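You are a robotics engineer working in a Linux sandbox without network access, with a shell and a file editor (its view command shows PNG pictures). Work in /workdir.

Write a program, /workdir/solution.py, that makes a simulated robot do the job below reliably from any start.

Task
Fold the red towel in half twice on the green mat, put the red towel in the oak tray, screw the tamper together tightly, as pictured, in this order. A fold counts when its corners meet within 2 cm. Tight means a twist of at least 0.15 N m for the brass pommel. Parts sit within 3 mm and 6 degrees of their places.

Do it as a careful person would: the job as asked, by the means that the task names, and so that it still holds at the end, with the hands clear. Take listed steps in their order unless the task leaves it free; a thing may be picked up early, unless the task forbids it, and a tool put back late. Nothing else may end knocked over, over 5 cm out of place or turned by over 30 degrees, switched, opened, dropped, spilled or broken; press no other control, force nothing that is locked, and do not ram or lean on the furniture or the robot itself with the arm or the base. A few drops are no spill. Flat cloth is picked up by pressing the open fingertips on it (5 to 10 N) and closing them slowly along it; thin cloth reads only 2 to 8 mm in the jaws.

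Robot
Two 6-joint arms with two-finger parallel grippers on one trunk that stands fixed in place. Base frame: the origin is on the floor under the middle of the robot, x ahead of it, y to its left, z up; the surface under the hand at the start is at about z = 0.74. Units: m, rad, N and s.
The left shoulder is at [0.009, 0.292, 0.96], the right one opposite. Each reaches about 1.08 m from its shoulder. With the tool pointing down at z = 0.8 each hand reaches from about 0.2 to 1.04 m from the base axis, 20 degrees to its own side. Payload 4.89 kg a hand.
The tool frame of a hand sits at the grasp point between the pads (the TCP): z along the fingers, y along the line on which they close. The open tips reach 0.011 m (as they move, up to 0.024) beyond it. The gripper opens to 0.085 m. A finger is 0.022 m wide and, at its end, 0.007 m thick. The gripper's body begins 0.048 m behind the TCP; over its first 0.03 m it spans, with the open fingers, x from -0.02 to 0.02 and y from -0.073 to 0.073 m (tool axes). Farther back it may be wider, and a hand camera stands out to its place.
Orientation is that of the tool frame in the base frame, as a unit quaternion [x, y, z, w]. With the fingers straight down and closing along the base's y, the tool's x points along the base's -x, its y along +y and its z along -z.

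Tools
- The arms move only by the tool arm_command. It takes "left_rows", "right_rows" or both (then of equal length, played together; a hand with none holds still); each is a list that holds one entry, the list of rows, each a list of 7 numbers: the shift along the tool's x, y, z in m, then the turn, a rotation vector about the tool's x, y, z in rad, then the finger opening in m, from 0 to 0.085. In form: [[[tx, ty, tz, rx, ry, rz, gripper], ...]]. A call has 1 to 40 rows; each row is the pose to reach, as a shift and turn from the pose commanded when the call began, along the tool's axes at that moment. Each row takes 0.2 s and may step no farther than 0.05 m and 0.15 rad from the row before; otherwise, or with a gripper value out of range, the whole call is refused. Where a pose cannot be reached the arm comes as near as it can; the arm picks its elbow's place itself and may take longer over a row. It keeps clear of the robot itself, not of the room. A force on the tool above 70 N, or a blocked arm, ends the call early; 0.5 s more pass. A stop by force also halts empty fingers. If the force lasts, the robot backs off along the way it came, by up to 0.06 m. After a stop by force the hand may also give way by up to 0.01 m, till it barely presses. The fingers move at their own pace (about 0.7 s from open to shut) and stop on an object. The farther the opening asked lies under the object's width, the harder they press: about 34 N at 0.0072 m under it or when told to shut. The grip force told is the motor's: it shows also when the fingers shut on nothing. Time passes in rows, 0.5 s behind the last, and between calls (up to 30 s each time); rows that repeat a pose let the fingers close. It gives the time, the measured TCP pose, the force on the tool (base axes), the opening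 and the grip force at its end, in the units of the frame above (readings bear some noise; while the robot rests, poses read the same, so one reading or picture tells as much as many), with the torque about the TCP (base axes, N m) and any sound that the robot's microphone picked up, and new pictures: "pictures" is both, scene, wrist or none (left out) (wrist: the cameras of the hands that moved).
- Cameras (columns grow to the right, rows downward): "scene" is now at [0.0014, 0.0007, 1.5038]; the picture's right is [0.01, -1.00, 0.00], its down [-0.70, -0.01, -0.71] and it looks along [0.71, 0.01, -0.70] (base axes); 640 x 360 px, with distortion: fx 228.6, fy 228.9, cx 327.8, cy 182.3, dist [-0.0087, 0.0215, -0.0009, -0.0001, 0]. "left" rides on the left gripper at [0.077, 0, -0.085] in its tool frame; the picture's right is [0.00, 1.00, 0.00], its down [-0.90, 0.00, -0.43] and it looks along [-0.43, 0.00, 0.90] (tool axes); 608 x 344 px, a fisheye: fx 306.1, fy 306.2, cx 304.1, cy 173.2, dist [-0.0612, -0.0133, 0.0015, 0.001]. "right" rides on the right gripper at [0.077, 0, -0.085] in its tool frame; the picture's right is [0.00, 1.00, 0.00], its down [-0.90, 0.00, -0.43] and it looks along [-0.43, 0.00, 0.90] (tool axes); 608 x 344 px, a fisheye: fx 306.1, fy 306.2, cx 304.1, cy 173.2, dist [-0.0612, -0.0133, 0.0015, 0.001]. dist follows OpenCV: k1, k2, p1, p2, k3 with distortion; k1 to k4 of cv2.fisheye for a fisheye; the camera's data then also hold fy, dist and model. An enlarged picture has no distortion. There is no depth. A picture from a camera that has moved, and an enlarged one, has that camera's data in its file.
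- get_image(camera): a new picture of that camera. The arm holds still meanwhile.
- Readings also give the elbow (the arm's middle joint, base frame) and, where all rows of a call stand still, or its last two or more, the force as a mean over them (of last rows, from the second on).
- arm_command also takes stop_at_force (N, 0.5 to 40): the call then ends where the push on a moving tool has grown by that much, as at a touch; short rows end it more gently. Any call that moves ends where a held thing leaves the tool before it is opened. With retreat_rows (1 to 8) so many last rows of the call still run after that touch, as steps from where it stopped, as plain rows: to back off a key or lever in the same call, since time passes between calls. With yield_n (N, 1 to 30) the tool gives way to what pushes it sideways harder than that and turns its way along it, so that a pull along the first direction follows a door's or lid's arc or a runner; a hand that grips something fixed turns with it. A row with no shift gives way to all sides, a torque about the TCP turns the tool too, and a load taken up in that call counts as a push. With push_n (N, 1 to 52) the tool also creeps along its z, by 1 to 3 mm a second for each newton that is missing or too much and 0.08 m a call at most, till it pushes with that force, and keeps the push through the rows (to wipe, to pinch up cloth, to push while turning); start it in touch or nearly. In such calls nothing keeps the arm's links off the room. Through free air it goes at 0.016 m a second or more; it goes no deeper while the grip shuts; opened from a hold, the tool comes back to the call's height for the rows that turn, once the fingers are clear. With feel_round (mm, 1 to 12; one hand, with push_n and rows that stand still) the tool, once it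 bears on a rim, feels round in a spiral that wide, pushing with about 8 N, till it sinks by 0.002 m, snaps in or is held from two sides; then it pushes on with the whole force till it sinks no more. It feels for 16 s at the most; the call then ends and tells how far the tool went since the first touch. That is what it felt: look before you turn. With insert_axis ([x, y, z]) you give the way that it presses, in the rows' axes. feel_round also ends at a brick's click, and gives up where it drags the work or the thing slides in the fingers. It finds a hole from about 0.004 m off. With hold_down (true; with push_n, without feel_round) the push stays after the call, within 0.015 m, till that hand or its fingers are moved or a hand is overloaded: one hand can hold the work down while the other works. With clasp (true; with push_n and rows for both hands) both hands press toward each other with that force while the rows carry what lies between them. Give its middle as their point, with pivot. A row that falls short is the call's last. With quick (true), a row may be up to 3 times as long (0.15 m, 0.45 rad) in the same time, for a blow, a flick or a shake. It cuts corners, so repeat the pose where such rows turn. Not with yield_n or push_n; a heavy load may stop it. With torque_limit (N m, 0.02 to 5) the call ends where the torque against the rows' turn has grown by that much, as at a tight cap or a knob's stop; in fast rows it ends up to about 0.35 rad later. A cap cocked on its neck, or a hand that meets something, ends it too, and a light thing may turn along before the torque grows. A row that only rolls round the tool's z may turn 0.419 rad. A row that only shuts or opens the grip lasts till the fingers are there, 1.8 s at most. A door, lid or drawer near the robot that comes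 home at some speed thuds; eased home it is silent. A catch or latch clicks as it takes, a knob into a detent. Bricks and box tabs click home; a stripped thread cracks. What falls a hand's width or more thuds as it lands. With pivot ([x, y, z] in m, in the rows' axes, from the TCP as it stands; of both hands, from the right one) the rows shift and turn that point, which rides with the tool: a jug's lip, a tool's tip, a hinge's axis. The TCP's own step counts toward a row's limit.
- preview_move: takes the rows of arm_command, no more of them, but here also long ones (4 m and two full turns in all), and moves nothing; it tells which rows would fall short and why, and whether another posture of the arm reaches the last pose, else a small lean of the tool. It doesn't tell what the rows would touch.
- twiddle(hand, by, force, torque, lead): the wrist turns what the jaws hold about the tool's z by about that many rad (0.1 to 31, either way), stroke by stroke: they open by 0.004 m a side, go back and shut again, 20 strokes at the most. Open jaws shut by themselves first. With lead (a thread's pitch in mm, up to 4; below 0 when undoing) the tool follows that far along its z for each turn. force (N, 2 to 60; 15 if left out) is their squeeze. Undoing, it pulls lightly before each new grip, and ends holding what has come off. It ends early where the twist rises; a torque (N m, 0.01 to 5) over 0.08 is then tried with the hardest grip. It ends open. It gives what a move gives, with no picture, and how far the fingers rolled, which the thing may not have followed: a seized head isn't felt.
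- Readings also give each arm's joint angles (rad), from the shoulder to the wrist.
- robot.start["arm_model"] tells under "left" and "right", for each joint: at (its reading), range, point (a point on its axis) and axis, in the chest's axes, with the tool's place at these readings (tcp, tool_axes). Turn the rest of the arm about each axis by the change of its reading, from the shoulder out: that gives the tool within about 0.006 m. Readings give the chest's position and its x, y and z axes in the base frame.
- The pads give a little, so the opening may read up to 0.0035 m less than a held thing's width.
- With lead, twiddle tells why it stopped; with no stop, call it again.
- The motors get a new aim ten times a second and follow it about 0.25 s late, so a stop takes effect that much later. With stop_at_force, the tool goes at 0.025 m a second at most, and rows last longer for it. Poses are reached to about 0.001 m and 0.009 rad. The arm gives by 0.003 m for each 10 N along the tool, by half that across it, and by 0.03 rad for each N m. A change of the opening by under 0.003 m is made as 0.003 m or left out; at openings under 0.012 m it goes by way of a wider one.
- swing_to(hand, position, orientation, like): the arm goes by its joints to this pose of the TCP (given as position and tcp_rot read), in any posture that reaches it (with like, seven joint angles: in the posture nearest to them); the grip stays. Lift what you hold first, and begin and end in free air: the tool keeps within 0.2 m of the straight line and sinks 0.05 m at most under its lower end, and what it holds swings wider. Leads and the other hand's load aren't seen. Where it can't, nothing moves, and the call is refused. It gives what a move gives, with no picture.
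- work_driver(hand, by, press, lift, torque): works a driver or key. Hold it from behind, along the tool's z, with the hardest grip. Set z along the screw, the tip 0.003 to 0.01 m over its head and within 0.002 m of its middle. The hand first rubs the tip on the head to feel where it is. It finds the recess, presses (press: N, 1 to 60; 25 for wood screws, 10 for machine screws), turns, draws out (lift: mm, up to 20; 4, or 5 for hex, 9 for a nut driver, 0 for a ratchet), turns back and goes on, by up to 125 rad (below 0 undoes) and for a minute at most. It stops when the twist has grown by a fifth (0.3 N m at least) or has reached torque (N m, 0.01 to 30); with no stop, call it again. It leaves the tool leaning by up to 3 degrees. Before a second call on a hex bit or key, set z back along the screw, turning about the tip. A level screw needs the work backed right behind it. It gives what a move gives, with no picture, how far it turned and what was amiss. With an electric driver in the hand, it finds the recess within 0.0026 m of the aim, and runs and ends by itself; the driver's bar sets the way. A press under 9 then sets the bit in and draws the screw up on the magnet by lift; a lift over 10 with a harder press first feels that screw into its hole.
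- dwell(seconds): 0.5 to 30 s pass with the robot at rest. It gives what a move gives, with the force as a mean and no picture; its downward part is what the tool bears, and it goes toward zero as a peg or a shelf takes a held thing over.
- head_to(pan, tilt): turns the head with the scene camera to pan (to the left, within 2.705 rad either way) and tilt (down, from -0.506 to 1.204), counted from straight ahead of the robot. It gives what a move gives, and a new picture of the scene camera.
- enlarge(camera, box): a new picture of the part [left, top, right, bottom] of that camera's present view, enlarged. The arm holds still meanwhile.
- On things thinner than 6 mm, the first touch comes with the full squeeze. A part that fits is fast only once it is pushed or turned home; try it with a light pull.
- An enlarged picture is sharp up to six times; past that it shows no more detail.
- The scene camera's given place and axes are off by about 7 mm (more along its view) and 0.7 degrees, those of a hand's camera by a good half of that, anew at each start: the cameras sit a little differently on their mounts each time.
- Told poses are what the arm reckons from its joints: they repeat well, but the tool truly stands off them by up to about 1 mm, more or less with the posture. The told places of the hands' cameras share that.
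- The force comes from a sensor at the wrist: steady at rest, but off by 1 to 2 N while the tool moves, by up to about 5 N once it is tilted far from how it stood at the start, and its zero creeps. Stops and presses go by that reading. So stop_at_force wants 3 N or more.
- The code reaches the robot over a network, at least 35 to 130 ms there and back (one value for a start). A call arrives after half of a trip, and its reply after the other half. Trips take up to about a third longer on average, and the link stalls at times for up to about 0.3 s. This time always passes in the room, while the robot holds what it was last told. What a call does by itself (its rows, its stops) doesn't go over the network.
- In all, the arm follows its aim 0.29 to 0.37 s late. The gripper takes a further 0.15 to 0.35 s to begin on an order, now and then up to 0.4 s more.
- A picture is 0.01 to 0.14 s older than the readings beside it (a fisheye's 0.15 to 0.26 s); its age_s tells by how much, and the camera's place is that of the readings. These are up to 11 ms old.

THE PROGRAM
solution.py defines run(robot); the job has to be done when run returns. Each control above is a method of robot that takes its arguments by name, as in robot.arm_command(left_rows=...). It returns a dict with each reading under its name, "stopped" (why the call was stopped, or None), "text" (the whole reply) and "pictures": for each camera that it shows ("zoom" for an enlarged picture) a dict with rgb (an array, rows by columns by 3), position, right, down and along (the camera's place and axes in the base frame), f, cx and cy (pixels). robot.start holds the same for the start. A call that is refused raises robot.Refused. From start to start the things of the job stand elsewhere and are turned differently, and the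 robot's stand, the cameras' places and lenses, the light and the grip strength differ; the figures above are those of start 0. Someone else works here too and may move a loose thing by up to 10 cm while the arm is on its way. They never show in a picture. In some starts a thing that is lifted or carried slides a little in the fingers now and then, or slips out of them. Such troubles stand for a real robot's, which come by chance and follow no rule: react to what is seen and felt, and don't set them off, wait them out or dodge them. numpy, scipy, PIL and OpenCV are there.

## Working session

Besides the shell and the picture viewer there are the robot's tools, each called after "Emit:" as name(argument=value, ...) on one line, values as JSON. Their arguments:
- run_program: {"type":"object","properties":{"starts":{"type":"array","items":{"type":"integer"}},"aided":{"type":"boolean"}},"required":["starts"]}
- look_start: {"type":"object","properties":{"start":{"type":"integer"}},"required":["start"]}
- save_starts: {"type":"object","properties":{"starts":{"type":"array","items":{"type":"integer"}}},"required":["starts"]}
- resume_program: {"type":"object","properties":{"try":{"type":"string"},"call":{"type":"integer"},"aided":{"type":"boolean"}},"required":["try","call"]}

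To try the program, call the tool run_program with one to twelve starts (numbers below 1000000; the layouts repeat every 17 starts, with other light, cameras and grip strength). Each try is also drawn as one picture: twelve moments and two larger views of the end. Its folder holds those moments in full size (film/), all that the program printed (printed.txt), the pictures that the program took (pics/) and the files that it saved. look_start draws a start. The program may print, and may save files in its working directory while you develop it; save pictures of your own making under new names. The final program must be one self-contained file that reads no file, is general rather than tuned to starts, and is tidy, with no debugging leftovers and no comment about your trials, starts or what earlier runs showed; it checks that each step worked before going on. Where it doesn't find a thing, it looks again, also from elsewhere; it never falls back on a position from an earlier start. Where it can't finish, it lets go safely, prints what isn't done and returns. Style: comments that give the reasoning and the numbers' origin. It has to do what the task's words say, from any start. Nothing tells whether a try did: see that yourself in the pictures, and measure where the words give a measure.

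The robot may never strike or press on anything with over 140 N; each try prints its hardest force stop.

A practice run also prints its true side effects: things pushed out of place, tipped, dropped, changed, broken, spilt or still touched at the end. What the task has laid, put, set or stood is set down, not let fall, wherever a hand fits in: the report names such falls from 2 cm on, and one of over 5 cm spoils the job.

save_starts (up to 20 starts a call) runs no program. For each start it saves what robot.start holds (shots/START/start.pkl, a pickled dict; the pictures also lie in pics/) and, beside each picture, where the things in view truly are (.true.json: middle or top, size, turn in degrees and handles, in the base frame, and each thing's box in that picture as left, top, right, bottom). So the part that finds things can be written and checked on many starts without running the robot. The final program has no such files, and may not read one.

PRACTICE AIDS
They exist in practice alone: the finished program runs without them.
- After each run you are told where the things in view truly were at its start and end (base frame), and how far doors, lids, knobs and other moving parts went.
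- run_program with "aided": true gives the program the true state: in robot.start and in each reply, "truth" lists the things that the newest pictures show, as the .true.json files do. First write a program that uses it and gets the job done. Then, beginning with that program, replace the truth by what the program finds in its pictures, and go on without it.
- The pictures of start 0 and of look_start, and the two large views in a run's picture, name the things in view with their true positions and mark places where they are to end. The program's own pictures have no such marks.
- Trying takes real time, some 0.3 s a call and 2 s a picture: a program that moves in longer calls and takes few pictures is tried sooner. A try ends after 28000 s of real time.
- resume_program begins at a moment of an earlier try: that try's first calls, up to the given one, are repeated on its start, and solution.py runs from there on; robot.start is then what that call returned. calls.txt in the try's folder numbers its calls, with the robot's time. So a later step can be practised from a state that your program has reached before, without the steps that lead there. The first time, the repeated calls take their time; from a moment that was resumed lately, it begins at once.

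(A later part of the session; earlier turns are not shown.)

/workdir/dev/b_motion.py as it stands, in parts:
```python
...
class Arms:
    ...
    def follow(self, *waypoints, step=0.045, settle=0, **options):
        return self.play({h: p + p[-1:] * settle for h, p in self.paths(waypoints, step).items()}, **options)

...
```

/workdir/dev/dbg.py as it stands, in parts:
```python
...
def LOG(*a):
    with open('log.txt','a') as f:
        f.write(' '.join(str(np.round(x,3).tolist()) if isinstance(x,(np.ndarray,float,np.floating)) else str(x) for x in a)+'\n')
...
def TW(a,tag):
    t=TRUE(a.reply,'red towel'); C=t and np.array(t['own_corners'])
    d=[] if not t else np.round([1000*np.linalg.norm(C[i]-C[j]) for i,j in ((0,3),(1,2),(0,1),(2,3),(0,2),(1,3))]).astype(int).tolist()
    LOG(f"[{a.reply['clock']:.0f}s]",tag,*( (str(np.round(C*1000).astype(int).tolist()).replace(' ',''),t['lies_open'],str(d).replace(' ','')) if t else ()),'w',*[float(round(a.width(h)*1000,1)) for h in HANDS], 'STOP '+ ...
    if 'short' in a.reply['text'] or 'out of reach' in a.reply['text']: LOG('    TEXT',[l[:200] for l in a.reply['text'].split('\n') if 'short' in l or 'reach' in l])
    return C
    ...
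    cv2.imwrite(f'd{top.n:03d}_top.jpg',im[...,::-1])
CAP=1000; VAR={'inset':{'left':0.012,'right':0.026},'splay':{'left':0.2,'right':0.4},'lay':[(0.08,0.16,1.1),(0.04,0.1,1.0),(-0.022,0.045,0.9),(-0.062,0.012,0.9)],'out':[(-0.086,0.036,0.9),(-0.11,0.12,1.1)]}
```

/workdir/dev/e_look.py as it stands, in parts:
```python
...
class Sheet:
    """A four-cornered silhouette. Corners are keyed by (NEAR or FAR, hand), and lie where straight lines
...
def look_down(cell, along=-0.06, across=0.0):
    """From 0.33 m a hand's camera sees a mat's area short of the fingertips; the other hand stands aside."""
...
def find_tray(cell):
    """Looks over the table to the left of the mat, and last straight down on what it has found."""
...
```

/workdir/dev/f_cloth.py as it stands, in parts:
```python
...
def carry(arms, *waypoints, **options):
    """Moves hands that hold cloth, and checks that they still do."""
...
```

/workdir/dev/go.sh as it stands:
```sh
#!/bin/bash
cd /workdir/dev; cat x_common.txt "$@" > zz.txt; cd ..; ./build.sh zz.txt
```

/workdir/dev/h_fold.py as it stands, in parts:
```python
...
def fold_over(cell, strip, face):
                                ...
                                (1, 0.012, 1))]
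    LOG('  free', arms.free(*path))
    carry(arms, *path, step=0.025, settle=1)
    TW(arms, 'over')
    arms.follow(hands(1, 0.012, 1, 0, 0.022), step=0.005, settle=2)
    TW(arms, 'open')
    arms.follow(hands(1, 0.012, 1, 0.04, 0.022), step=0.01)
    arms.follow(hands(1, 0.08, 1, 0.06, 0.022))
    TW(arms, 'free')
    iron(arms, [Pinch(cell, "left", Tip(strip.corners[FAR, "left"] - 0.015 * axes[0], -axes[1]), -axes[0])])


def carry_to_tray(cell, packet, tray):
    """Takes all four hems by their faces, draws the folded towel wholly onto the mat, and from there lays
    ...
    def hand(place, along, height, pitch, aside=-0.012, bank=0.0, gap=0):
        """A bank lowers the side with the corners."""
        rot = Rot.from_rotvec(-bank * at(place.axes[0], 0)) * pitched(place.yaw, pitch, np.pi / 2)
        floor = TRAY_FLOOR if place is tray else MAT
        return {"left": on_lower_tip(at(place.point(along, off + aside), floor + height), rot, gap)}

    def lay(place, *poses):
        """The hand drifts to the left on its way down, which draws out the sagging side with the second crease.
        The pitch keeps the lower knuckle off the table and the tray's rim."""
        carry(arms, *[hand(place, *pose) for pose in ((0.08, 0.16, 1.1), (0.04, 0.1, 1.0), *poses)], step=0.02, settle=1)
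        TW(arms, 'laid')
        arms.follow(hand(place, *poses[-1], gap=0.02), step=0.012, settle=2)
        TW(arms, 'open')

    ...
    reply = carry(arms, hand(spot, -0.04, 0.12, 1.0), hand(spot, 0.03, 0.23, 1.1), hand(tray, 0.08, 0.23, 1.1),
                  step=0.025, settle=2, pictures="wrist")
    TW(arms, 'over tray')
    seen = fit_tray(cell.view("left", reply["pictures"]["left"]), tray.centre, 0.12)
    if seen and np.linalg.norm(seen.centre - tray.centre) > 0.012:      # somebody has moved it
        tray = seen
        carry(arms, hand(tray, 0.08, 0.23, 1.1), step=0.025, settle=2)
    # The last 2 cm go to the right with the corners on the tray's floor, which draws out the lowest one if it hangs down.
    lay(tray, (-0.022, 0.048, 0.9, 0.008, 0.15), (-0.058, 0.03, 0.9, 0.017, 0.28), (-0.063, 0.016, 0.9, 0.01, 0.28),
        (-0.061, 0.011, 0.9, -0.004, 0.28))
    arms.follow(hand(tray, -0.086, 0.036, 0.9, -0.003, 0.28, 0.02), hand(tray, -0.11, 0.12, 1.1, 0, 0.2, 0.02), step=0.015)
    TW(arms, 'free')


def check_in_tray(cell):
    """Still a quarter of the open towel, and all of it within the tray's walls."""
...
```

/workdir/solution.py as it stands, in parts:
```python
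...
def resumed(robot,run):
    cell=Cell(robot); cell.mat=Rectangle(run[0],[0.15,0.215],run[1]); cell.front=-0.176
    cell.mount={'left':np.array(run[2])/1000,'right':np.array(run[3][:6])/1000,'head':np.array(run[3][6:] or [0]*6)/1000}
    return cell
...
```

```bash
cd /workdir/dev; cat x_common.txt; echo ------; cat exp17.txt; echo ------; cat exp19.txt; echo -----; cat z_run.py; cat ../build.sh; sed -n 90,125p ../runs/088_start303/calls.txt | cut -c1-150
```

```text
import os
def claim():
    for i in range(1000):
        try:
            os.mkdir(f'/workdir/dev/claims/{i}'); return i
        except FileExistsError: pass
        except Exception as e:
            LOG('claim failed',e); return 0
def resumed(robot,run):
    cell=Cell(robot); cell.mat=Rectangle(run[0],[0.15,0.215],run[1]); cell.front=-0.176
    cell.mount={'left':np.array(run[2])/1000,'right':np.array(run[3][:6])/1000,'head':np.array(run[3][6:] or [0]*6)/1000}
    return cell
R7_3=([0.746,-0.096],-0.002,[-5.555, -2.473, 0.869, 0.195, 1.807, -1.929],[3.814, 2.517, -5.103, -3.939, -2.375, 1.584])
def zoom(cell,p,tag):
    c=View(cell.robot.get_image(camera='scene')['pictures']['scene']).pixels(p)
    SAVE(tag,cell.robot.enlarge(camera='scene',box=[int(c[0]-40),int(c[1]-25),int(c[0]+40),int(c[1]+25)])['pictures']['zoom']['rgb'])
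def pat(cell,hand,xy,push=5):
    arms=cell.arms; p,R,_=tip_pose(arms,hand,at(xy,MAT+0.004),0)
    arms.follow({hand:(p+0.04*UP,R,0)},{hand:(p,R,0)},settle=1)
    arms.play({hand:[(p,R,0)]*4},push_n=push); TW(arms,'pat')
    arms.go(hand,p+0.04*UP,settle=3); TW(arms,'patted')
def from_log(robot,run):
    import re
    L=open(f'/workdir/runs/{run}/log.txt').read(); f=lambda key:[float(x) for x in re.findall(r'-?\d+\.?\d*(?:e-?\d+)?',re.search('^'+key+r' (.*?)( true.*)?$',L,re.M).group(1))]
    m,k=f('mat'),f('mount')
    return resumed(robot,(m[:2],m[4],k[:6],k[6:]))
def wzoom(cell,hand,p,r,tag):
    c=cell.view(hand).pixels(p)
    SAVE(tag,cell.robot.enlarge(camera=hand,box=[int(max(0,c[0]-r*1.5)),int(max(0,c[1]-r)),int(min(607,c[0]+r*1.5)),int(min(343,c[1]+r))])['pictures']['zoom']['rgb'])
def side(cell,p,yaw,tag,hand='left',r=70):
    arms=cell.arms; rot=pitched(yaw,0.75,0); q=at(p-0.11*bearing(yaw),MAT+0.045)
    arms.follow({hand:(q+0.08*UP,rot,0.085)},{hand:(q,rot,0.085)},settle=2); wzoom(cell,hand,at(p,MAT),r,tag); arms.go(hand,q+0.1*UP)
------
def run(robot):
    global CAP
    CAP=750
    cell=Cell(robot); TW(cell.arms,'start'); cell.survey()
    try: fold_towel(cell); LOG('DONE')
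    except Trouble as t: LOG('TROUBLE',t)
------
def which(robot,names):
    t=robot.start['clock']
    return min(names,key=lambda n:min(abs(float(l.split()[1])-t)+abs(int(l.split()[0])-names[n])*1000 for l in open(f'/workdir/runs/{n}/calls.txt') if l[0].isdigit()))
CASES=eval(open('/workdir/dev/cases.txt').read())
def run(robot):
    name=which(robot,CASES); cell=from_log(robot,name); arms,mat=cell.arms,cell.mat
    variants=eval(open('/workdir/dev/variants.txt').read()); VAR.update(variants[claim()%len(variants)]); LOG('VAR',name,VAR)
    packet=Sheet(look_down(cell,-0.1))
    try:
        carry_to_tray(cell,packet,find_tray(cell)); check_in_tray(cell)
    except Mishap as m: LOG('MISHAP',m)
-----


# ---------------------------------------------------------------------------- the job

def let_go_safely(cell):
    """A hand that holds something goes straight down till it touches, at most to the table, before it opens."""
    arms = cell.arms
    for hand in HANDS:
        if holds(arms, hand):
            arms.go(hand, arms.pos[hand] - (fingertips(arms, hand)[2] - MAT - 0.005) * UP, step=0.005, stop_at_force=5)
        arms.go(hand, gap=min(arms.width(hand) + 0.025, 0.085), settle=2)
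        arms.go(hand, at(arms.pos[hand], max(arms.pos[hand][2], MAT + 0.2)))


def run(robot):
    cell = Cell(robot)
    undone = ["the towel is not folded and in the tray", "the tamper is not screwed together"]
    try:
        cell.survey()
        fold_towel(cell)
        undone.pop(0)
        Tamper(cell).build()
        LOG('DONE', cell.arms.reply['clock'])
        print("Done: the towel lies folded in the tray, and the tamper is tight.")
    except Exception as trouble:        # a refused call or anything unforeseen must not leave the hands on the work either
        LOG('TROUBLE', trouble)
        with contextlib.suppress(robot.Refused):
            let_go_safely(cell)
        print(f"Not finished ({trouble}): {' and '.join(undone)}.")
#!/bin/bash
cd /workdir/dev; cat a_head.py dbg.py [b-y]_*.py ${1:-z_run.py} > ../solution.py; python3 -m py_compile ../solution.py
90 192.8 s arm_command
91 195.2 s arm_command
92 198.9 s arm_command
93 200.7 s arm_command
94 200.8 s preview_move
95 204.4 s arm_command
96 204.5 s get_image
97 204.7 s preview_move
98 207.2 s arm_command
99 207.3 s get_image
100 208.1 s preview_move
101 211.5 s arm_command
102 213.8 s arm_command
103 215.4 s arm_command
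104 217.9 s arm_command
105 222.3 s arm_command
106 226.3 s arm_command
107 227.6 s arm_command
108 229.6 s arm_command
109 235.2 s arm_command
110 240.3 s arm_command
111 241.6 s arm_command
112 244.2 s arm_command
113 244.3 s preview_move
114 247.5 s arm_command
115 247.6 s get_image
116 248.2 s get_image
117 248.4 s preview_move
118 250.1 s arm_command
119 251.3 s arm_command
120 253.7 s arm_command
121 257.4 s arm_command
122 259.2 s arm_command
123 259.3 s preview_move
124 261.3 s arm_command
125 261.4 s get_image
```

```bash
cd /workdir/dev; cat d_cell.py; cat carry2.py
```

```text
# ---------------------------------------------------------------------------- the work place

TABLE = 0.74            # height of the table, from the task
MAT = TABLE + 0.002     # the mat is a thin sheet on it


def chroma(rgb, blur=0.7):
    """ln(R/G) and ln(B/G): they depend little on shade, and a colour cast only shifts them."""
    logs = np.log(cv2.GaussianBlur(rgb.astype(np.float32), (0, 0), blur) + 3)
    return logs[..., 0] - logs[..., 1], logs[..., 2] - logs[..., 1]


def is_green(rgb):
    """The mat's green exceeds its red and blue by 14 % or more; white things stay under 5 %."""
    return np.maximum(*chroma(rgb, 1.0)) < -0.07


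def disk(radius):
    return cv2.getStructuringElement(cv2.MORPH_ELLIPSE, (2 * radius + 1,) * 2)


def morph(mask, operation, radius):
    return cv2.morphologyEx(mask.astype(np.uint8), operation, disk(radius)) > 0


def largest(mask):
    labels, count = ndimage.label(mask)
    return labels == 1 + np.bincount(labels.ravel())[1:].argmax() if count else mask


class Rectangle:
    """A level rectangle; `half` holds its half sides along `yaw` (within 45 degrees of x) and across."""

    def __init__(self, centre, half, yaw):
        self.centre, self.half, self.yaw = np.array(centre, float), np.array(half, float), yaw
        self.axes = np.array([bearing(yaw), bearing(yaw + np.pi / 2)])

    @classmethod
    def around(cls, points):
        centre, size, degrees = cv2.minAreaRect(np.asarray(points, np.float32) * 1000)
        yaw = wrap(np.radians(degrees), np.pi / 2)
        swapped = round((np.radians(degrees) - yaw) / (np.pi / 2)) % 2
        return cls(np.array(centre) / 1000, np.array(size[::-1] if swapped else size) / 2000, yaw)

    def point(self, along, across):
        return self.centre + np.stack(np.broadcast_arrays(along, across), -1) @ self.axes

    def local(self, xy):
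        return (np.asarray(xy)[..., :2] - self.centre) @ self.axes.T

    def depth(self, xy):
        """How far inside the rim these points are."""
        return (self.half - np.abs(self.local(xy))).min(-1)


class Cell:
    """The robot at its table: knows the mat, and where the hand cameras truly sit."""

    def __init__(self, robot):
        self.robot, self.arms = robot, Arms(robot)
        self.mount = {h: np.zeros(6) for h in HANDS}
        self.mat = self.front = None

    def view(self, hand, picture=None):
        picture = picture or self.robot.get_image(camera=hand)["pictures"][hand]
        return View(picture).remounted(self.arms.measured(hand)[1], self.mount[hand])

    def head_view(self, box=None):
        """The head's picture, or an enlarged part of it, turned so that it agrees with the hands about the mat."""
        reply = self.robot.enlarge(camera="scene", box=box) if box else self.robot.get_image(camera="scene")
        return View(reply["pictures"]["zoom" if box else "scene"]).remounted(Rot.identity(), self.mount["head"])

    def spot_mat(self):
        """Roughly, with the head; if need be with the hands drawn aside and the head turned."""
        head = View(self.robot.start["pictures"]["scene"])
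        for pan in (0.0, 0.4, -0.4):
            if mat := green_patch([head]):
                return mat, head
            self.arms.follow({h: self.arms.pose(h, [0.5, SIDE[h] * 0.45, TABLE + 0.3]) for h in HANDS})
            head = View(self.robot.head_to(pan=pan, tilt=0.78)["pictures"]["scene"])
        raise Trouble("the green mat is not to be seen")

    def survey(self):
        """The hand cameras are some 4 mm and 0.4 degrees off their told mounts. The mat's rim
        must come out the same from every pose, which gives both the mounts and the mat."""
        arms, (rough, head), shots = self.arms, self.spot_mat(), []
        mat = rough
        for along, across, height, yaw in ((0.03, 0.17, 0.25, 3.0), (-0.04, 0.15, 0.22, 1.5), (-0.05, 0.17, 0.30, 0)) * 2:
            reply = arms.follow({h: arms.pose(h, at(mat.point(along, SIDE[h] * across), MAT + height),
                                              -SIDE[h] * yaw, 0.085) for h in HANDS}, settle=2, pictures="wrist")
            shots += [(h, View(reply["pictures"][h]), arms.measured(h)[1]) for h in HANDS]
            if yaw == 0:
                mat = green_patch([view for _, view, _ in shots]) or mat
                if fit := fit_mat_and_mounts(mat, shots):
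                    break
        else:
            raise Trouble("the hand cameras do not show the mat's rim")
        self.mat, self.mount = fit
        seen, true = (unit(at(m.centre, MAT) - head.origin) for m in (rough, self.mat))
        self.mount["head"] = np.r_[0, 0, 0, np.cross(seen, true)]
        self.front = table_front(self.mat, [view.remounted(tool, self.mount[h]) for h, view, tool in shots[-2:]])
        LOG('mat', self.mat.centre, self.mat.half * 2, self.mat.yaw, 'front', self.front, 'true', TRUE(self.robot.start, 'green mat'))
        LOG('mount', *[self.mount[h] * 1000 for h in (*HANDS, 'head')]); LOG('rough', rough.centre, rough.half * 2, mat.centre, mat.half * 2)


def green_patch(views):
    """The rectangle around the mat's green, or None if less than half a towel's area of it shows."""
    plan = Plan([0.8, 0.0], np.array([0.5, 0.8]), MAT, 0.004)
    green = largest(np.any([morph(is_green(view.sample(plan.points)), cv2.MORPH_OPEN, 2) for view in views], 0))
    return Rectangle.around(plan.xy[green]) if green.sum() * plan.res ** 2 > 0.04 else None


def rim_pixels(view, mat, reach):
    """Pixels on the mat's rim, sought within `reach` of where `mat` has it, with the rim's side."""
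    steps, found = np.arange(-reach, reach, 0.0005), []
    for axis in (0, 1):
        for sign in (-1, 1):
            normal = sign * mat.axes[axis]
            starts = mat.centre + normal * mat.half[axis] + np.outer(
                np.linspace(-0.93, 0.93, 40) * mat.half[1 - axis], mat.axes[1 - axis])
            points = np.concatenate([starts[:, None] + steps[:, None] * normal,
                                     np.full((40, len(steps), 1), MAT)], -1)
            for line, rgb in zip(points, view.sample(points)):
                green = is_green(rgb[None])[0]
                rise = ndimage.gaussian_filter1d(rgb[:, 0].astype(float), 2, order=1)
                k = 12 + rise[12:-12].argmax()
                # Green inside and a far brighter, neutral table outside: not the towel or a finger.
                if green[k - 12:k - 8].all() and rgb[k + 10].min() > min(1.25 * rgb[k - 10].max(), 245):
                    weight = np.maximum(rise[k - 6:k + 7] - 0.3 * rise[k], 0) + 1e-9
                    found.append(np.r_[view.pixels(np.average(line[k - 6:k + 7], 0, weight)), axis, sign])
    return np.array(found).reshape(-1, 4)


def fit_mat_and_mounts(mat, shots):
    """None unless all four sides of the rim were seen."""
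    spread = np.tile([0.004] * 3 + [0.007] * 3, 2)
    x = np.r_[np.zeros(12), mat.centre, mat.half, mat.yaw]

    def unpack(x):
        return Rectangle(x[12:14], x[14:16], x[16]), dict(zip(HANDS, x[:12].reshape(2, 6)))

    def misfit(x, rims):
        mat, mount = unpack(x)
        errors = [x[:12] / spread]
        for (hand, view, tool), rim in zip(shots, rims):
            if len(rim):
                local = mat.local(view.remounted(tool, mount[hand]).on_level(rim[:, :2], MAT))
                axis = rim[:, 2].astype(int)
                errors.append((local[np.arange(len(rim)), axis] * rim[:, 3] - mat.half[axis]) / 0.001)
        return np.concatenate(errors)

    for reach in (0.035, 0.012):
        mat, mount = unpack(x)
        rims = [rim_pixels(view.remounted(tool, mount[hand]), mat, reach) for hand, view, tool in shots]
        sides = np.unique(np.concatenate(rims)[:, 2:], axis=0, return_counts=True)[1]
        if len(sides) < 4 or sides.min() < 15:
            return None
        x = optimize.least_squares(misfit, x, args=(rims,), loss="soft_l1", x_scale=0.001).x
    LOG('rim', [len(r) for r in rims], np.percentile(np.abs(misfit(x, rims)[12:]), [50, 90, 99]))
    return unpack(x)


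def table_front(mat, views):
    """The table's front edge, in the mat's `along`: where the white before the mat falls off most steeply.
    The median along the edge leaves out glare on the floor. The rounded edge darkens 1 mm before its end."""
    along = -mat.half[0] - np.arange(0.008, 0.15, 0.001)
    xy = mat.point(along[:, None], np.linspace(-1.2, 1.2, 25) * mat.half[1])
    points = np.concatenate([xy, np.full(xy.shape[:2] + (1,), TABLE)], -1)
    white = np.max([view.sample(points).min(-1) for view in views], 0)
    return along[ndimage.gaussian_filter1d(np.median(white, 1), 1.5, order=1).argmin()] - 0.001
import sys,re,ast,numpy as np,itertools
for d in sys.argv[1:]:
    L=open(d+'/log.txt').read().split('\n'); S=[]
    for l in L:
        if m:=re.match(r'\[\d+s\] (look|clamped|hangs|laid|open|shut|over tray|free|ironed|combed|low) (\[\[.*?\]\])',l): S.append((m[1],np.array(ast.literal_eval(m[2]))))
    for i in range(len(S)-1):
        if S[i][0]=='clamped' and S[i+1][0]=='hangs':
            order=np.argsort(S[i][1][:,2]); out=[]
            # bottom layer: lowest when free
            seq=S[i:]; n=next((k for k,(t,_) in enumerate(seq) if t=='ironed'),len(seq)-1); seq=seq[:n+1][:12]
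            fr=[C for t,C in seq if t=='free']; b=np.argmin(fr[0][:,2]) if fr else order[0]
            for t,C in seq:
                if t=='look': continue
                o=np.delete(C,b,0).mean(0); out.append(t[:2]+'%3d,%3d,%3d'%tuple(C[b]-o))
            print(d[5:8],d[-3:],b,'|'.join(out),'md',int(max(np.linalg.norm((a-b)[:2]) for a,b in itertools.combinations(seq[-1][1],2))))
```

```bash
cd /workdir/dev; python3 - <<'E'
s=open('h_fold.py').read()
old=s[s.index("    lay(tray, (-0.022, 0.048"):s.index("    arms.follow(hand(tray, -0.086")]
new='''    if VAR.get('trace'):
        carry(arms, *[hand(tray, *pose) for pose in ((0.08, 0.16, 1.1), (0.04, 0.1, 1.0))], step=0.02, settle=0)
        for pose in VAR['lay'][:-1]:
            carry(arms, hand(tray, *pose), step=0.02, settle=1); TW(arms, 'low')
        carry(arms, hand(tray, *VAR['lay'][-1]), step=0.02, settle=1); TW(arms, 'laid')
        arms.follow(hand(tray, *VAR['lay'][-1], gap=0.02), step=0.012, settle=2); TW(arms, 'open')
    else:
        lay(tray, *VAR['lay'])
'''
s=s.replace(old,new); open('h_fold.py','w').write(s)
d=open('dbg.py').read(); d=d[:d.index('CAP=1000')]+"CAP=1000; VAR={'lay':[(-0.022, 0.048, 0.9, 0.008, 0.15), (-0.058, 0.03, 0.9, 0.017, 0.28), (-0.063, 0.016, 0.9, 0.01, 0.28),(-0.061, 0.011, 0.9, -0.004, 0.28)]}\n"
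open('dbg.py','w').write(d)
open('exp21.txt','w').write('''RUNS={204:([0.7457,0.0044],0.0018,[-4.78,-0.09,0.17,7.49,-5.35,-6.04],[-3.51,-1.31,5.79,-3.36,-5.47,-1.69]),
 260:([0.7441,-0.0947],-0.0032,[-6.2,0.96,2.2,-10.05,4.08,8.09],[1.12,1.09,-2.15,6.13,-3.22,0.93])}
def run(robot):
    cell=resumed(robot,RUNS[min(RUNS,key=lambda t:abs(t-robot.start['clock']))]); cell.front=-0.175
    VAR.update(eval(open('/workdir/dev/variants.txt').read())); LOG('VAR',robot.start['clock'],VAR)
    packet=Sheet(look_down(cell,-0.1))
    try:
        carry_to_tray(cell,packet,find_tray(cell)); check_in_tray(cell)
    except Mishap as m: LOG('MISHAP',m)
''')
open('variants.txt','w').write("{'trace':1}")
E
sed -n 108,118p ../runs/088_start302/calls.txt; ./go.sh exp21.txt
```

```text
108 227.6 s arm_command
109 231.6 s arm_command
110 233.4 s arm_command
111 233.5 s preview_move
112 237.1 s arm_command
113 237.2 s get_image
114 237.3 s preview_move
115 239.9 s arm_command
116 240.0 s get_image
117 240.7 s preview_move
118 244.0 s arm_command
```

Emit:
resume_program(try="088_start303", call=95, aided=true)

```text
start 303: the program ran to its end; ended at 253 s after 27 calls; force stops 0; side effects: none; picture: runs/090_start303/film.png
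truly, at the start (base frame, m): red towel middle [0.731, 0.002, 0.76], its own corners [[0.675, -0.051, 0.745], [0.786, -0.076, 0.746], [0.798, -0.062, 0.743], [0.667, 0.106, 0.744]], 22% lying open; towel tray top [0.725, 0.335, 0.746], turned -96.0 degrees; tamping disc middle [0.909, -0.269, 0.777], turned 93.0 degrees; blue levelling collar middle [0.765, -0.276, 0.745], turned 75.0 degrees; walnut tamper grip middle [0.688, -0.272, 0.758], turned -161.0 degrees; brass pommel middle [0.859, -0.342, 0.749], turned 149.0 degrees; new seal middle [0.675, -0.403, 0.745], turned -90.0 degrees; oak tray middle [0.725, 0.335, 0.754], turned -96.0 degrees; brass crown disc middle [0.655, -0.481, 0.745], turned -90.0 degrees; cracked seal middle [0.76, -0.403, 0.745], turned -90.0 degrees; knurled nut middle [0.655, -0.553, 0.748], turned -90.0 degrees
truly, at the end (base frame, m): red towel middle [0.713, 0.329, 0.75], its own corners [[0.639, 0.396, 0.755], [0.638, 0.394, 0.747], [0.639, 0.397, 0.758], [0.636, 0.396, 0.758]], 26% lying open; green mat top [0.745, 0.005, 0.742], turned -90.0 degrees; towel tray top [0.725, 0.335, 0.746], turned -96.0 degrees; tamping disc middle [0.909, -0.269, 0.777], turned 93.0 degrees; blue levelling collar middle [0.765, -0.276, 0.745], turned 75.0 degrees; walnut tamper grip middle [0.688, -0.272, 0.758], turned -161.0 degrees; brass pommel middle [0.859, -0.342, 0.749], turned 149.0 degrees; new seal middle [0.675, -0.403, 0.745], turned -90.0 degrees; cracked seal middle [0.76, -0.403, 0.745], turned -90.0 degrees; oak tray middle [0.725, 0.335, 0.754], turned -96.0 degrees; brass crown disc middle [0.655, -0.481, 0.745], turned -90.0 degrees; knurled nut middle [0.655, -0.553, 0.748], turned -90.0 degrees; yellow tray middle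 [0.72, -0.66, 0.751], turned -90.0 degrees; leaflet middle [1.009, -0.57, 0.873], turned -90.0 degrees
```

```bash
cd /workdir; cut -c1-230 runs/090_start303/log.txt
```

```text
VAR 204.4 {'lay': [(-0.022, 0.048, 0.9, 0.008, 0.15), (-0.058, 0.03, 0.9, 0.017, 0.28), (-0.063, 0.016, 0.9, 0.01, 0.28), (-0.061, 0.011, 0.9, -0.004, 0.28)], 'trace': 1}
[206s] look [[549,125,740],[556,122,726],[548,126,742],[545,124,741]] 0.25 [4,18,16,4,2,19] w 84.7 40.7  tip [645, 24, 1048]
  sheet 0.249 box [190, 126] 0.13 d [186, 176] w [118, 125] [545, 117] 1 [552, 0] 11 [729, 147] 9 [727, 22] 1
  tray 0.8690000176429749 [0.723, 0.336] -6.016 true [0.725, 0.335, 0.746] -96.0
  pitch 0.45
[219s] clamped [[552,126,758],[552,114,742],[550,126,762],[548,125,762]] 0.25 [6,23,20,2,4,23] w 4.2 40.7  tip [576, 81, 749]
[223s] hangs [[783,114,975],[771,99,962],[789,114,980],[784,114,980]] 0.07 [5,30,23,5,8,27] w 4.2 40.7  tip [795, 69, 952]
[227s] laid [[634,126,775],[632,94,762],[635,128,779],[633,126,780]] 0.24 [5,38,35,3,5,37] w 4.2 40.7  tip [651, 81, 756]
[229s] open [[632,126,772],[633,94,757],[633,126,776],[630,126,777]] 0.24 [5,37,35,3,4,38] w 20.1 40.7  tip [659, 81, 762]
[231s] shut [[634,127,773],[634,93,760],[637,127,780],[633,127,780]] 0.24 [7,40,36,4,8,39] w 4.2 40.7  tip [651, 81, 756]
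[236s] over tray [[795,369,998],[781,348,981],[804,367,1005],[796,369,1004]] 0.08 [6,38,30,8,12,35] w 4.2 40.7  tip [802, 323, 976]
  tray 0.6779999732971191 [0.725, 0.334] -6.016 true [0.725, 0.335, 0.746] -96.0
[241s] low [[686,402,803],[680,379,792],[697,403,814],[692,404,813]] 0.22 [12,37,26,5,16,35] w 4.2 40.7  tip [702, 353, 793]
[243s] low [[658,417,784],[649,401,769],[660,418,787],[657,418,788]] 0.24 [4,27,24,3,4,27] w 4.2 40.7  tip [667, 366, 776]
[244s] low [[650,410,768],[643,392,755],[651,410,773],[649,411,773]] 0.24 [5,27,23,2,5,27] w 4.2 40.7  tip [662, 359, 762]
[245s] laid [[649,396,764],[642,377,751],[649,395,769],[647,396,769]] 0.24 [5,26,24,2,5,27] w 4.2 40.7  tip [662, 345, 757]
[246s] open [[647,395,766],[643,377,751],[647,396,770],[644,395,771]] 0.25 [6,27,24,3,4,27] w 20.5 40.7  tip [671, 346, 762]
[249s] free [[639,396,755],[638,394,747],[639,397,758],[636,396,758]] 0.26 [4,11,8,3,3,11] w 20.1 40.7  tip [623, 354, 870]
  tray 0.8809999823570251 [0.723, 0.336] -6.016 true [0.725, 0.335, 0.746] -96.0
[252s] look [[639,396,755],[638,394,747],[639,397,758],[636,396,758]] 0.26 [4,11,8,3,3,11] w 85.1 40.7  tip [715, 334, 988]
  sheet 0.263 box [188, 128] -0.1 d [179, 182] w [122, 124] [631, 396] 1 [614, 274] 3 [809, 377] 0 [796, 253] 2
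```

```bash
cd /workdir; ls runs/088_start301; for s in 300 301 302 303 304 306 307 308 309 310 311; do echo $s $(cat runs/088_start$s/printed.txt | wc -l) $(tail -1 runs/088_start$s/calls.txt); done; cat runs/088_start301/printed.txt | cut -c1-200; python3 dev/carry2.py runs/08[5-7]_start*/ 2>/dev/null | cut -c1-200 | tail -40
```

```text
calls.txt
film
film.png
pics
printed.txt
solution.py
300 3 489 969.3 s arm_command
301 2 437 888.4 s arm_command
302 1 303 673.2 s arm_command
303 1 281 623.5 s arm_command
304 3 480 992.4 s arm_command
306 3 486 1016.0 s arm_command
307 1 623 1161.7 s arm_command
308 2 325 684.8 s arm_command
309 4 720 1494.3 s arm_command
310 9 1411 2658.8 s arm_command
311 4 605 1218.8 s arm_command
the second fold is askew; trying again
Done: the towel lies folded in the tray, and the tamper is tight.
085 87/ 2 cl  7,  2, -6|ha  0,  2, -9|la  3,  1, -8|op  4,  2,-11|sh  5,  3,-10|ov  2,  3,-10|la  0, -2,-12|op -1, -2,-15|fr  3,  0,-10 md 6
086 85/ 1 cl  6,-10, -3|ha  1, -9, -6|la  2,-10, -5|op -3, -9, -9|sh  2,-10, -5|ov  2,-10, -6|la  3,-10, -1|op  2, -9, -6|fr -6,-19, -6 md 32
086 98/ 2 cl -3,  7,-16|ha-10,  7,-11|la -9,  6,-14|op-14,  4,-18|sh -7,  6,-14|ov-10,  8,-11|la -8,  7,-16|op -8,  2,-17|fr -3,  7,-15|ir  1,  4,-12 md 13
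086 99/ 2 cl  4,  2,-12|ha -4,  2,-12|la -2,  1,-13|op -5,  6,-15|sh -2,  2,-14|ov -4,  2,-11|la -4, -2,-13|op -7,  0,-18|fr  0,  6,-12|ir  2,  5, -9 md 12
086 00/ 1 cl  9,  5,-18|ha -5,  5,-19|la  2,  2,-23|op  1,  5,-26|sh  4,  4,-25|ov -4,  7,-20|la -3, -4,-23|op -5, -1,-29|fr  6, 11,-10|ir  7, 11, -9 md 25
086 01/ 2 cl  0,  1, -4|ha -2,  0, -2|la -1,  0, -4|op -2,  1, -7|sh  0,  0, -5|ov  0,  0, -4|la -3,  0, -7|op -4, -1,-10|fr -5,  0, -4|ir -5,  1, -4 md 21
086 02/ 2 cl -1,  7, -8|ha -9,  5, -9|la -3,  7, -6|op -6,  8,-11|sh -2,  6,-10|ov -8,  4,-11|la-10, -7,-15|op-11, -3,-18|fr  0,  4,-10|ir  2,  4,-10 md 9
086 03/ 1 cl -7, -7,-17|ha-16, -6,-10|la-12, -5,-11|op-11, -6, -9|sh-11, -6,-11|ov-15, -4, -8|la-13,-11,-10|op-14, -9,-12|fr -7, -6,-12|ir -7, -5,-12 md 15
086 04/ 3 cl  6, -4, -6|ha  1, -4,-10|la -1,-10,-13|op -2, -9,-15|sh -1,-11,-14|ov  0, -3, -8|la -2, -4, -8|op  0, -5,-11|fr  0, -4, -6|ir  1, -4, -8 md 11
086 10/ 2 cl  2,  0,-17|ha -8, -1,-15|la  1,  6,-11|op -3,  6,-18|sh  0,  3,-14|ov -7,  0,-16|la -6, -9,-16|op -9, -5,-24|fr  3,  2,-13 md 11
087 07/ 1 cl -1, -3,-15|ha-11, -2,-15|la -2,-16,-31|op -3,-20,-29|sh -2,-16,-30|ov-12, -6,-25|la -7,-22,-23|op  1,-24,-22|fr 11,-18,-17|ir 14,-18,-12 md 26
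087 09/ 1 cl  1, -3,-14|ha-14,-10,-16|la -2, -3,-14|op -2, -3,-15|sh -3, -2,-15|ov-14, -9,-16|la-12, -8,-18|op -5, -7,-14|fr  0, -1, -7|ir  1, -1, -6 md 8
087 11/ 2 cl -3, -2, -1|ha -3, -2,  1|la -3, -2,  0|op-10,  0, -2|sh -5,  0,  2|ov -4,  0,  2|la -4,  1,  1|op -9,  0, -2|fr-13,  0, -9 md 18
087 11/ 3 cl -5,-13,  0|ha -4,-13,  3|la -5,-13,  2|op -8,-13, -1|sh -4,-13,  3|ov -5,-13,  3|la -5,-12,  6|op -8,-13,  1|fr-10,-10, -6|ir-12,-11, -6 md 27
087 12/ 0 cl -3,  4, -5|ha -3,  4, -1|la -4,  4, -3|op -4,  4, -3|sh -3,  3, -3|ov -2,  4, -2|la  0,  2, -3|op -4,  3, -5|fr -2,  2, -4|ir -1,  3, -4 md 7
087 13/ 2 cl  8,  4,-17|ha -2,  6,-18|la -3,-14,-19|op -6,-10,-25|sh -2,-13,-19|ov -5,  2,-19|la -1, -1,-19|op -1,  2,-22|fr  6,  5,-11|ir  8,  5,-10 md 15
087 14/ 1 cl  6, -5,-10|ha -2, -5,-11|la -2,-16,-20|op  2,-13,-16|sh -1,-16,-19|ov -4, -6,-12|la  0,-10,-11|op  2, -8,-10|fr  4, -2, -3|ir  3, -2, -2 md 21
087 16/ 2 cl  0, -1,-12|ha -9, -1,-11|la -2,  0,-11|op -4,  1,-13|sh  0,  2,-10|ov -7, -1,-11|la -8,-12,-12|op -6, -8,-15|fr  1,  2, -8|ir  1,  1, -6 md 6
087 21/ 2 cl -1,  1, -9|ha -7,  0, -7|la  0,  3, -5|op -3,  2, -8|sh -1,  3, -6|ov -8,  0, -8|la -5, -2, -9|op -3, -1,-11|fr  0,  0, -4|ir  0, -3, -3 md 10
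087 23/ 2 cl  3,  2,-17|ha -7,  3,-15|la -2,  3,-16|op -4,  3,-17|sh  0,  3,-14|ov -3,  3,-14|la -8, -9,-19|op-11, -8,-22|fr  1,  3,-11|ir  2,  3, -9 md 6
```

```bash
cd /workdir/dev; python3 - <<'E'
s=open('h_fold.py').read()
old=s[s.index("    arms.follow(hand(tray, -0.086"):s.index("    TW(arms, 'free')\n\n\ndef check_in_tray")]
new='''    if VAR.get('trace'):
        for pose in VAR['out']:
            arms.follow(hand(tray, *pose), step=0.012, settle=1); TW(arms, 'combed'); LOG('    F', np.array(arms.reply['left_wrist_force']))
    else:
        arms.follow(*[hand(tray, *pose) for pose in VAR['out']], step=0.012)
'''
s=s.replace(old,new); open('h_fold.py','w').write(s)
d=open('dbg.py').read(); d=d.replace("0.28)]}","0.28)],'out':[(-0.086, 0.036, 0.9, -0.003, 0.28, 0.02),(-0.11, 0.12, 1.1, 0, 0.2, 0.02)]}")
open('dbg.py','w').write(d)
open('variants.txt','w').write("""{'trace':1,'lay':[(-0.022, 0.048, 0.9, 0.004, 0.1), (-0.058, 0.03, 0.9, 0.008, 0.15), (-0.063, 0.016, 0.9, 0.002, 0.15),(-0.061, 0.011, 0.9, -0.008, 0.15)],
'out':[(-0.063,0.011,0.9,0.012,0.1,0.02),(-0.067,0.012,0.9,0.032,0.0,0.02),(-0.086, 0.034, 0.9, 0.036, 0, 0.02),(-0.11, 0.12, 1.1, 0.036, 0, 0.02)]}""")
E
./go.sh exp21.txt
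```

```text
(no output)
```

Emit:
resume_program(try="088_start303", call=95, aided=true)

```text
start 303: the program ran to its end; ended at 257 s after 30 calls; force stops 0; side effects: none; picture: runs/091_start303/film.png
truly, at the start (base frame, m): red towel middle [0.731, 0.002, 0.76], its own corners [[0.675, -0.051, 0.745], [0.786, -0.076, 0.746], [0.798, -0.062, 0.743], [0.667, 0.106, 0.744]], 22% lying open; towel tray top [0.725, 0.335, 0.746], turned -96.0 degrees; tamping disc middle [0.909, -0.269, 0.777], turned 93.0 degrees; blue levelling collar middle [0.765, -0.276, 0.745], turned 75.0 degrees; walnut tamper grip middle [0.688, -0.272, 0.758], turned -161.0 degrees; brass pommel middle [0.859, -0.342, 0.749], turned 149.0 degrees; new seal middle [0.675, -0.403, 0.745], turned -90.0 degrees; oak tray middle [0.725, 0.335, 0.754], turned -96.0 degrees; brass crown disc middle [0.655, -0.481, 0.745], turned -90.0 degrees; cracked seal middle [0.76, -0.403, 0.745], turned -90.0 degrees; knurled nut middle [0.655, -0.553, 0.748], turned -90.0 degrees
truly, at the end (base frame, m): red towel middle [0.716, 0.334, 0.751], its own corners [[0.647, 0.408, 0.753], [0.652, 0.408, 0.747], [0.648, 0.407, 0.756], [0.645, 0.409, 0.756]], 26% lying open; green mat top [0.745, 0.005, 0.742], turned -90.0 degrees; towel tray top [0.725, 0.335, 0.746], turned -96.0 degrees; tamping disc middle [0.909, -0.269, 0.777], turned 93.0 degrees; blue levelling collar middle [0.765, -0.276, 0.745], turned 75.0 degrees; walnut tamper grip middle [0.688, -0.272, 0.758], turned -161.0 degrees; brass pommel middle [0.859, -0.342, 0.749], turned 149.0 degrees; new seal middle [0.675, -0.403, 0.745], turned -90.0 degrees; cracked seal middle [0.76, -0.403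, 0.745], turned -90.0 degrees; oak tray middle [0.725, 0.335, 0.754], turned -96.0 degrees; brass crown disc middle [0.655, -0.481, 0.745], turned -90.0 degrees; knurled nut middle [0.655, -0.553, 0.748], turned -90.0 degrees; yellow tray middle [0.72, -0.66, 0.751], turned -90.0 degrees; leaflet middle [1.009, -0.57, 0.873], turned -90.0 degrees
```

```bash
cd /workdir; cut -c1-200 runs/091_start303/log.txt | tail -n +5
```

```text
  pitch 0.45
[219s] clamped [[552,126,759],[552,114,744],[550,126,764],[548,125,763]] 0.25 [6,23,19,2,5,22] w 4.2 40.7  tip [576, 81, 749]
[223s] hangs [[783,114,975],[772,99,961],[789,114,980],[783,114,980]] 0.07 [5,30,23,6,8,27] w 4.2 40.7  tip [795, 69, 952]
[227s] laid [[624,119,765],[631,93,762],[635,127,780],[632,126,780]] 0.24 [18,39,27,3,20,38] w 4.2 40.7  tip [651, 81, 756]
[229s] open [[623,118,761],[632,91,758],[632,127,778],[627,125,778]] 0.24 [19,41,29,5,21,40] w 20.1 40.7  tip [659, 81, 762]
[231s] shut [[618,110,757],[634,92,760],[634,125,781],[631,125,782]] 0.24 [32,39,24,3,33,40] w 4.2 40.7  tip [651, 81, 756]
[236s] over tray [[785,369,996],[780,348,980],[802,367,1007],[795,368,1008]] 0.08 [16,40,27,7,20,38] w 4.2 40.7  tip [802, 323, 976]
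  tray 0.6800000071525574 [0.725, 0.334] -6.016 true [0.725, 0.335, 0.746] -96.0
[241s] low [[680,395,804],[680,371,792],[695,397,819],[689,398,818]] 0.23 [17,40,27,6,21,39] w 4.2 40.7  tip [702, 350, 794]
[243s] low [[650,406,788],[649,392,770],[657,407,798],[653,407,797]] 0.24 [10,33,23,4,12,31] w 4.2 40.7  tip [666, 358, 777]
[244s] low [[644,400,772],[643,384,755],[651,400,782],[646,401,781]] 0.24 [9,32,23,5,12,31] w 4.2 40.7  tip [661, 352, 762]
[245s] laid [[646,390,770],[643,372,752],[648,389,776],[646,390,776]] 0.24 [6,30,26,2,6,30] w 4.2 40.7  tip [662, 342, 757]
[246s] open [[641,388,768],[643,373,749],[645,390,775],[642,389,775]] 0.24 [7,31,24,3,8,31] w 20.1 40.7  tip [670, 342, 762]
[248s] combed [[652,404,769],[651,392,751],[653,404,773],[650,404,773]] 0.25 [4,25,22,3,4,25] w 20.1 40.7  tip [670, 361, 762]
    F [-0.2, 0.7, -0.5]
[249s] combed [[656,406,772],[655,405,760],[657,406,776],[654,406,777]] 0.25 [5,16,12,3,4,17] w 20.1 40.7  tip [668, 381, 763]
    F [0.2, -0.3, -0.6]
[251s] combed [[647,408,753],[652,408,747],[648,407,756],[645,409,756]] 0.26 [4,10,8,4,3,11] w 20.1 40.7  tip [650, 387, 785]
    F [0.8, 0.3, -0.5]
[253s] combed [[647,408,753],[652,408,747],[648,407,756],[645,409,756]] 0.26 [4,10,8,4,3,11] w 20.1 40.7  tip [627, 390, 870]
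    F [-0.4, 0.4, -0.5]
[253s] free [[647,408,753],[652,408,747],[648,407,756],[645,409,756]] 0.26 [4,10,8,4,3,11] w 20.1 40.7  tip [627, 390, 870]
  tray 0.8840000033378601 [0.723, 0.336] -6.016 true [0.725, 0.335, 0.746] -96.0
[256s] look [[647,408,753],[652,408,747],[648,407,756],[645,409,756]] 0.26 [4,10,8,4,3,11] w 85.1 40.7  tip [715, 334, 988]
  sheet 0.264 box [189, 132] -0.17 d [183, 182] w [121, 122] [635, 410] 8 [616, 291] 0 [815, 375] 1 [795, 253] 1
```

```bash
cd /workdir; for s in 300 301 302 303 304 306 307 308 309 310 311; do echo $s $(grep -v Done runs/088_start$s/printed.txt | sed 's/; trying again//' | tr '\n' '|'); done; python3 dev/accept.py runs/08[67]_start* | cut -c1-170
```

```text
300 the towel slipped out of the fingers|the towel slipped out of the fingers|
301 the second fold is askew|
302
303
304 the blue collar slipped out of the fingers|the brass pommel slipped out of the fingers|
306 the blue collar slipped out of the fingers|the blue collar slipped out of the fingers|
307
308 the tamping disc was not gripped|
309 the second fold is askew|the first fold is askew|the tamping disc slipped out of the fingers|
310 the towel does not lie folded in the tray|the second fold is askew|the second fold is askew|the second fold is askew|the tamping disc slipped out of the fingers|the tamping disc slipped out of the fingers|the walnut grip slipped out of the fingers|the brass pommel slipped out of the fingers|
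311 the second fold is askew|the second fold is askew|a finger met something beside the blue collar|
087_212   7>  7/ 7  b0 [4, 2, 7, 0] | st d [177, 178] w [253, 251] b [8, 8] sh [3, -2] [2, -9] | pk d [179, 177] w [123, 128] b 6 top [-3, 3] END
087_223   7>  6/ 6  b0 [4, 4, 1, 2] | st d [178, 180] w [253, 249] b [15, 8] sh [0, -4] [-8, -13] | pk d [182, 175] w [125, 125] b 5 top [0, 0] END
087_209   8>  7/ 8  b0 [2, 4, 4, 0] | st d [180, 181] w [246, 251] b [4, 9] sh [-11, 1] [-3, -2] | pk d [190, 174] w [115, 133] b 4 top [-7, 6] END
087_216  10>  6/ 6  b0 [0, 5, 9, 2] | st d [179, 180] w [254, 249] b [17, 1] sh [-3, -8] [-2, -11] | pk d [178, 176] w [125, 124] b 3 top [-3, 0] END
087_221  10>  9/10  b0 [2, 1, 1, 3] | st d [177, 179] w [252, 252] b [14, 1] sh [-1, -5] [-11, -8] | pk d [180, 174] w [124, 127] b 5 top [0, -10] END
086_202  14>  9/ 9  b0 [4, 8, 7, 3] | st d [176, 179] w [251, 254] b [15, 7] sh [1, -9] [-2, -12] | pk d [181, 176] w [126, 124] b 12 top [0, -10] END
086_203  14> 16/15  b0 [5, 2, 2, 5] | st d [175, 180] w [252, 250] b [6, 19] sh [-1, 14] [-4, 4] | pk d [177, 175] w [118, 125] b 2 top [-5, 10] END
087_207  14> 26/26  b0 [7, 5, 3, 8] | st d [178, 183] w [250, 251] b [6, 14] sh [6, 15] [-7, 6] | pk d [187, 178] w [119, 127] b 7 top [2, 9] END
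086_199  15> 11/12  b0 [4, 2, 9, 2] | st d [178, 180] w [250, 252] b [10, 9] sh [1, -2] [3, -11] | pk d [185, 176] w [121, 127] b 5 top [-4, -12] END
086_204  15> 11/11  b0 [7, 1, 6, 10] | st d [178, 183] w [245, 254] b [7, 8] sh [-7, 5] [-10, 9] | pk d [191, 172] w [119, 131] b 10 top [11, 0] END
086_210  15> 11     b0 [4, 8, 4, 3] | st d [183, 181] w [256, 246] b [17, 10] sh [-2, -13] [-10, -15] | pk d [184, 174] w [126, 124] b 9 top [2, -12] e tray
087_213  15> 14/15  b0 [3, 12, 3, 3] | st d [179, 181] w [251, 248] b [15, 11] sh [-3, -14] [-8, -14] | pk d [186, 175] w [121, 128] b 7 top [-5, -4] END
086_201  16>        b0 [4, 2, 4, 6] | st d [179, 175] w [261, 257] b [14, 14] sh [15, -11] [-1, -22] | pk d [180, 178] w [130, 126] b 10 top [-4, 20]  askew
087_211  16> 18     b0 [6, 2, 9, 2] | st d [181, 183] w [257, 252] b [11, 7] sh [-5, -5] [1, -14] | pk d [191, 174] w [125, 125] b 12 top [7, -1] e tray
086_198  17> 20/13  b0 [4, 3, 9, 0] | st d [178, 179] w [254, 252] b [11, 3] sh [-15, -3] [3, -12] | pk d [188, 178] w [120, 129] b 4 top [6, -3] END
086_201  18> 19/21  b0 [2, 3, 2, 6] | st d [180, 184] w [252, 252] b [13, 8] sh [-17, -19] [-5, -14] | pk d [181, 177] w [128, 126] b 8 top [1, -5] END
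087_214  18> 21/21  b0 [0, 3, 3, 3] | st d [178, 179] w [252, 248] b [3, 12] sh [-12, 6] [-9, 5] | pk d [185, 171] w [118, 130] b 9 top [1, 7] END
086_197  19>        b0 [2, 0, 7, 5] | st d [179, 184] w [252, 256] b [15, 4] sh [0, -3] [-7, -7] | pk d [182, 178] w [128, 126] b 12 top [-7, -17]  askew
086_197  21>        b0 [5, 7, 2, 9] | st d [179, 178] w [255, 251] b [21, 12] sh [-13, 4] [-7, -9] | pk d [179, 178] w [126, 124] b 12 top [18, -3]  askew
086_200  23> 24/25  b0 [0, 4, 3, 8] | st d [183, 181] w [257, 251] b [12, 5] sh [-7, -10] [-18, -9] | pk d [181, 183] w [126, 130] b 5 top [-3, -12] END
087_222  23>        b0 [2, 5, 3, 7] | st d [181, 179] w [255, 249] b [10, 15] sh [-9, 7] [-1, 7] | pk d [191, 177] w [131, 124] b 19 top [14, -3]  askew
086_185  25> 32     b0 [6, 3, 2, 2] | st d [180, 179] w [246, 249] b [5, 6] sh [6, 2] [-3, 1] | pk d [176, 182] w [128, 125] b 16 top [4, 6] e tray
087_211  25> 26/27  b0 [3, 2, 0, 6] | st d [179, 174] w [258, 251] b [9, 7] sh [-2, 7] [-6, 6] | pk d [190, 175] w [132, 125] b 14 top [8, 3] END
087_212  27>        b0 [1, 3, 8, 1] | st d [180, 179] w [249, 255] b [11, 8] sh [4, -1] [-5, 1] | pk d [177, 179] w [124, 114] b 8 top [-1, 11]  askew
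086_205  44>        b0 [5, 5, 2, 0] | st d [179, 181] w [259, 242] b [17, 16] sh [-13, 7] [20, 8] | pk d [200, 170] w [125, 134] b 23 top None  askew
```

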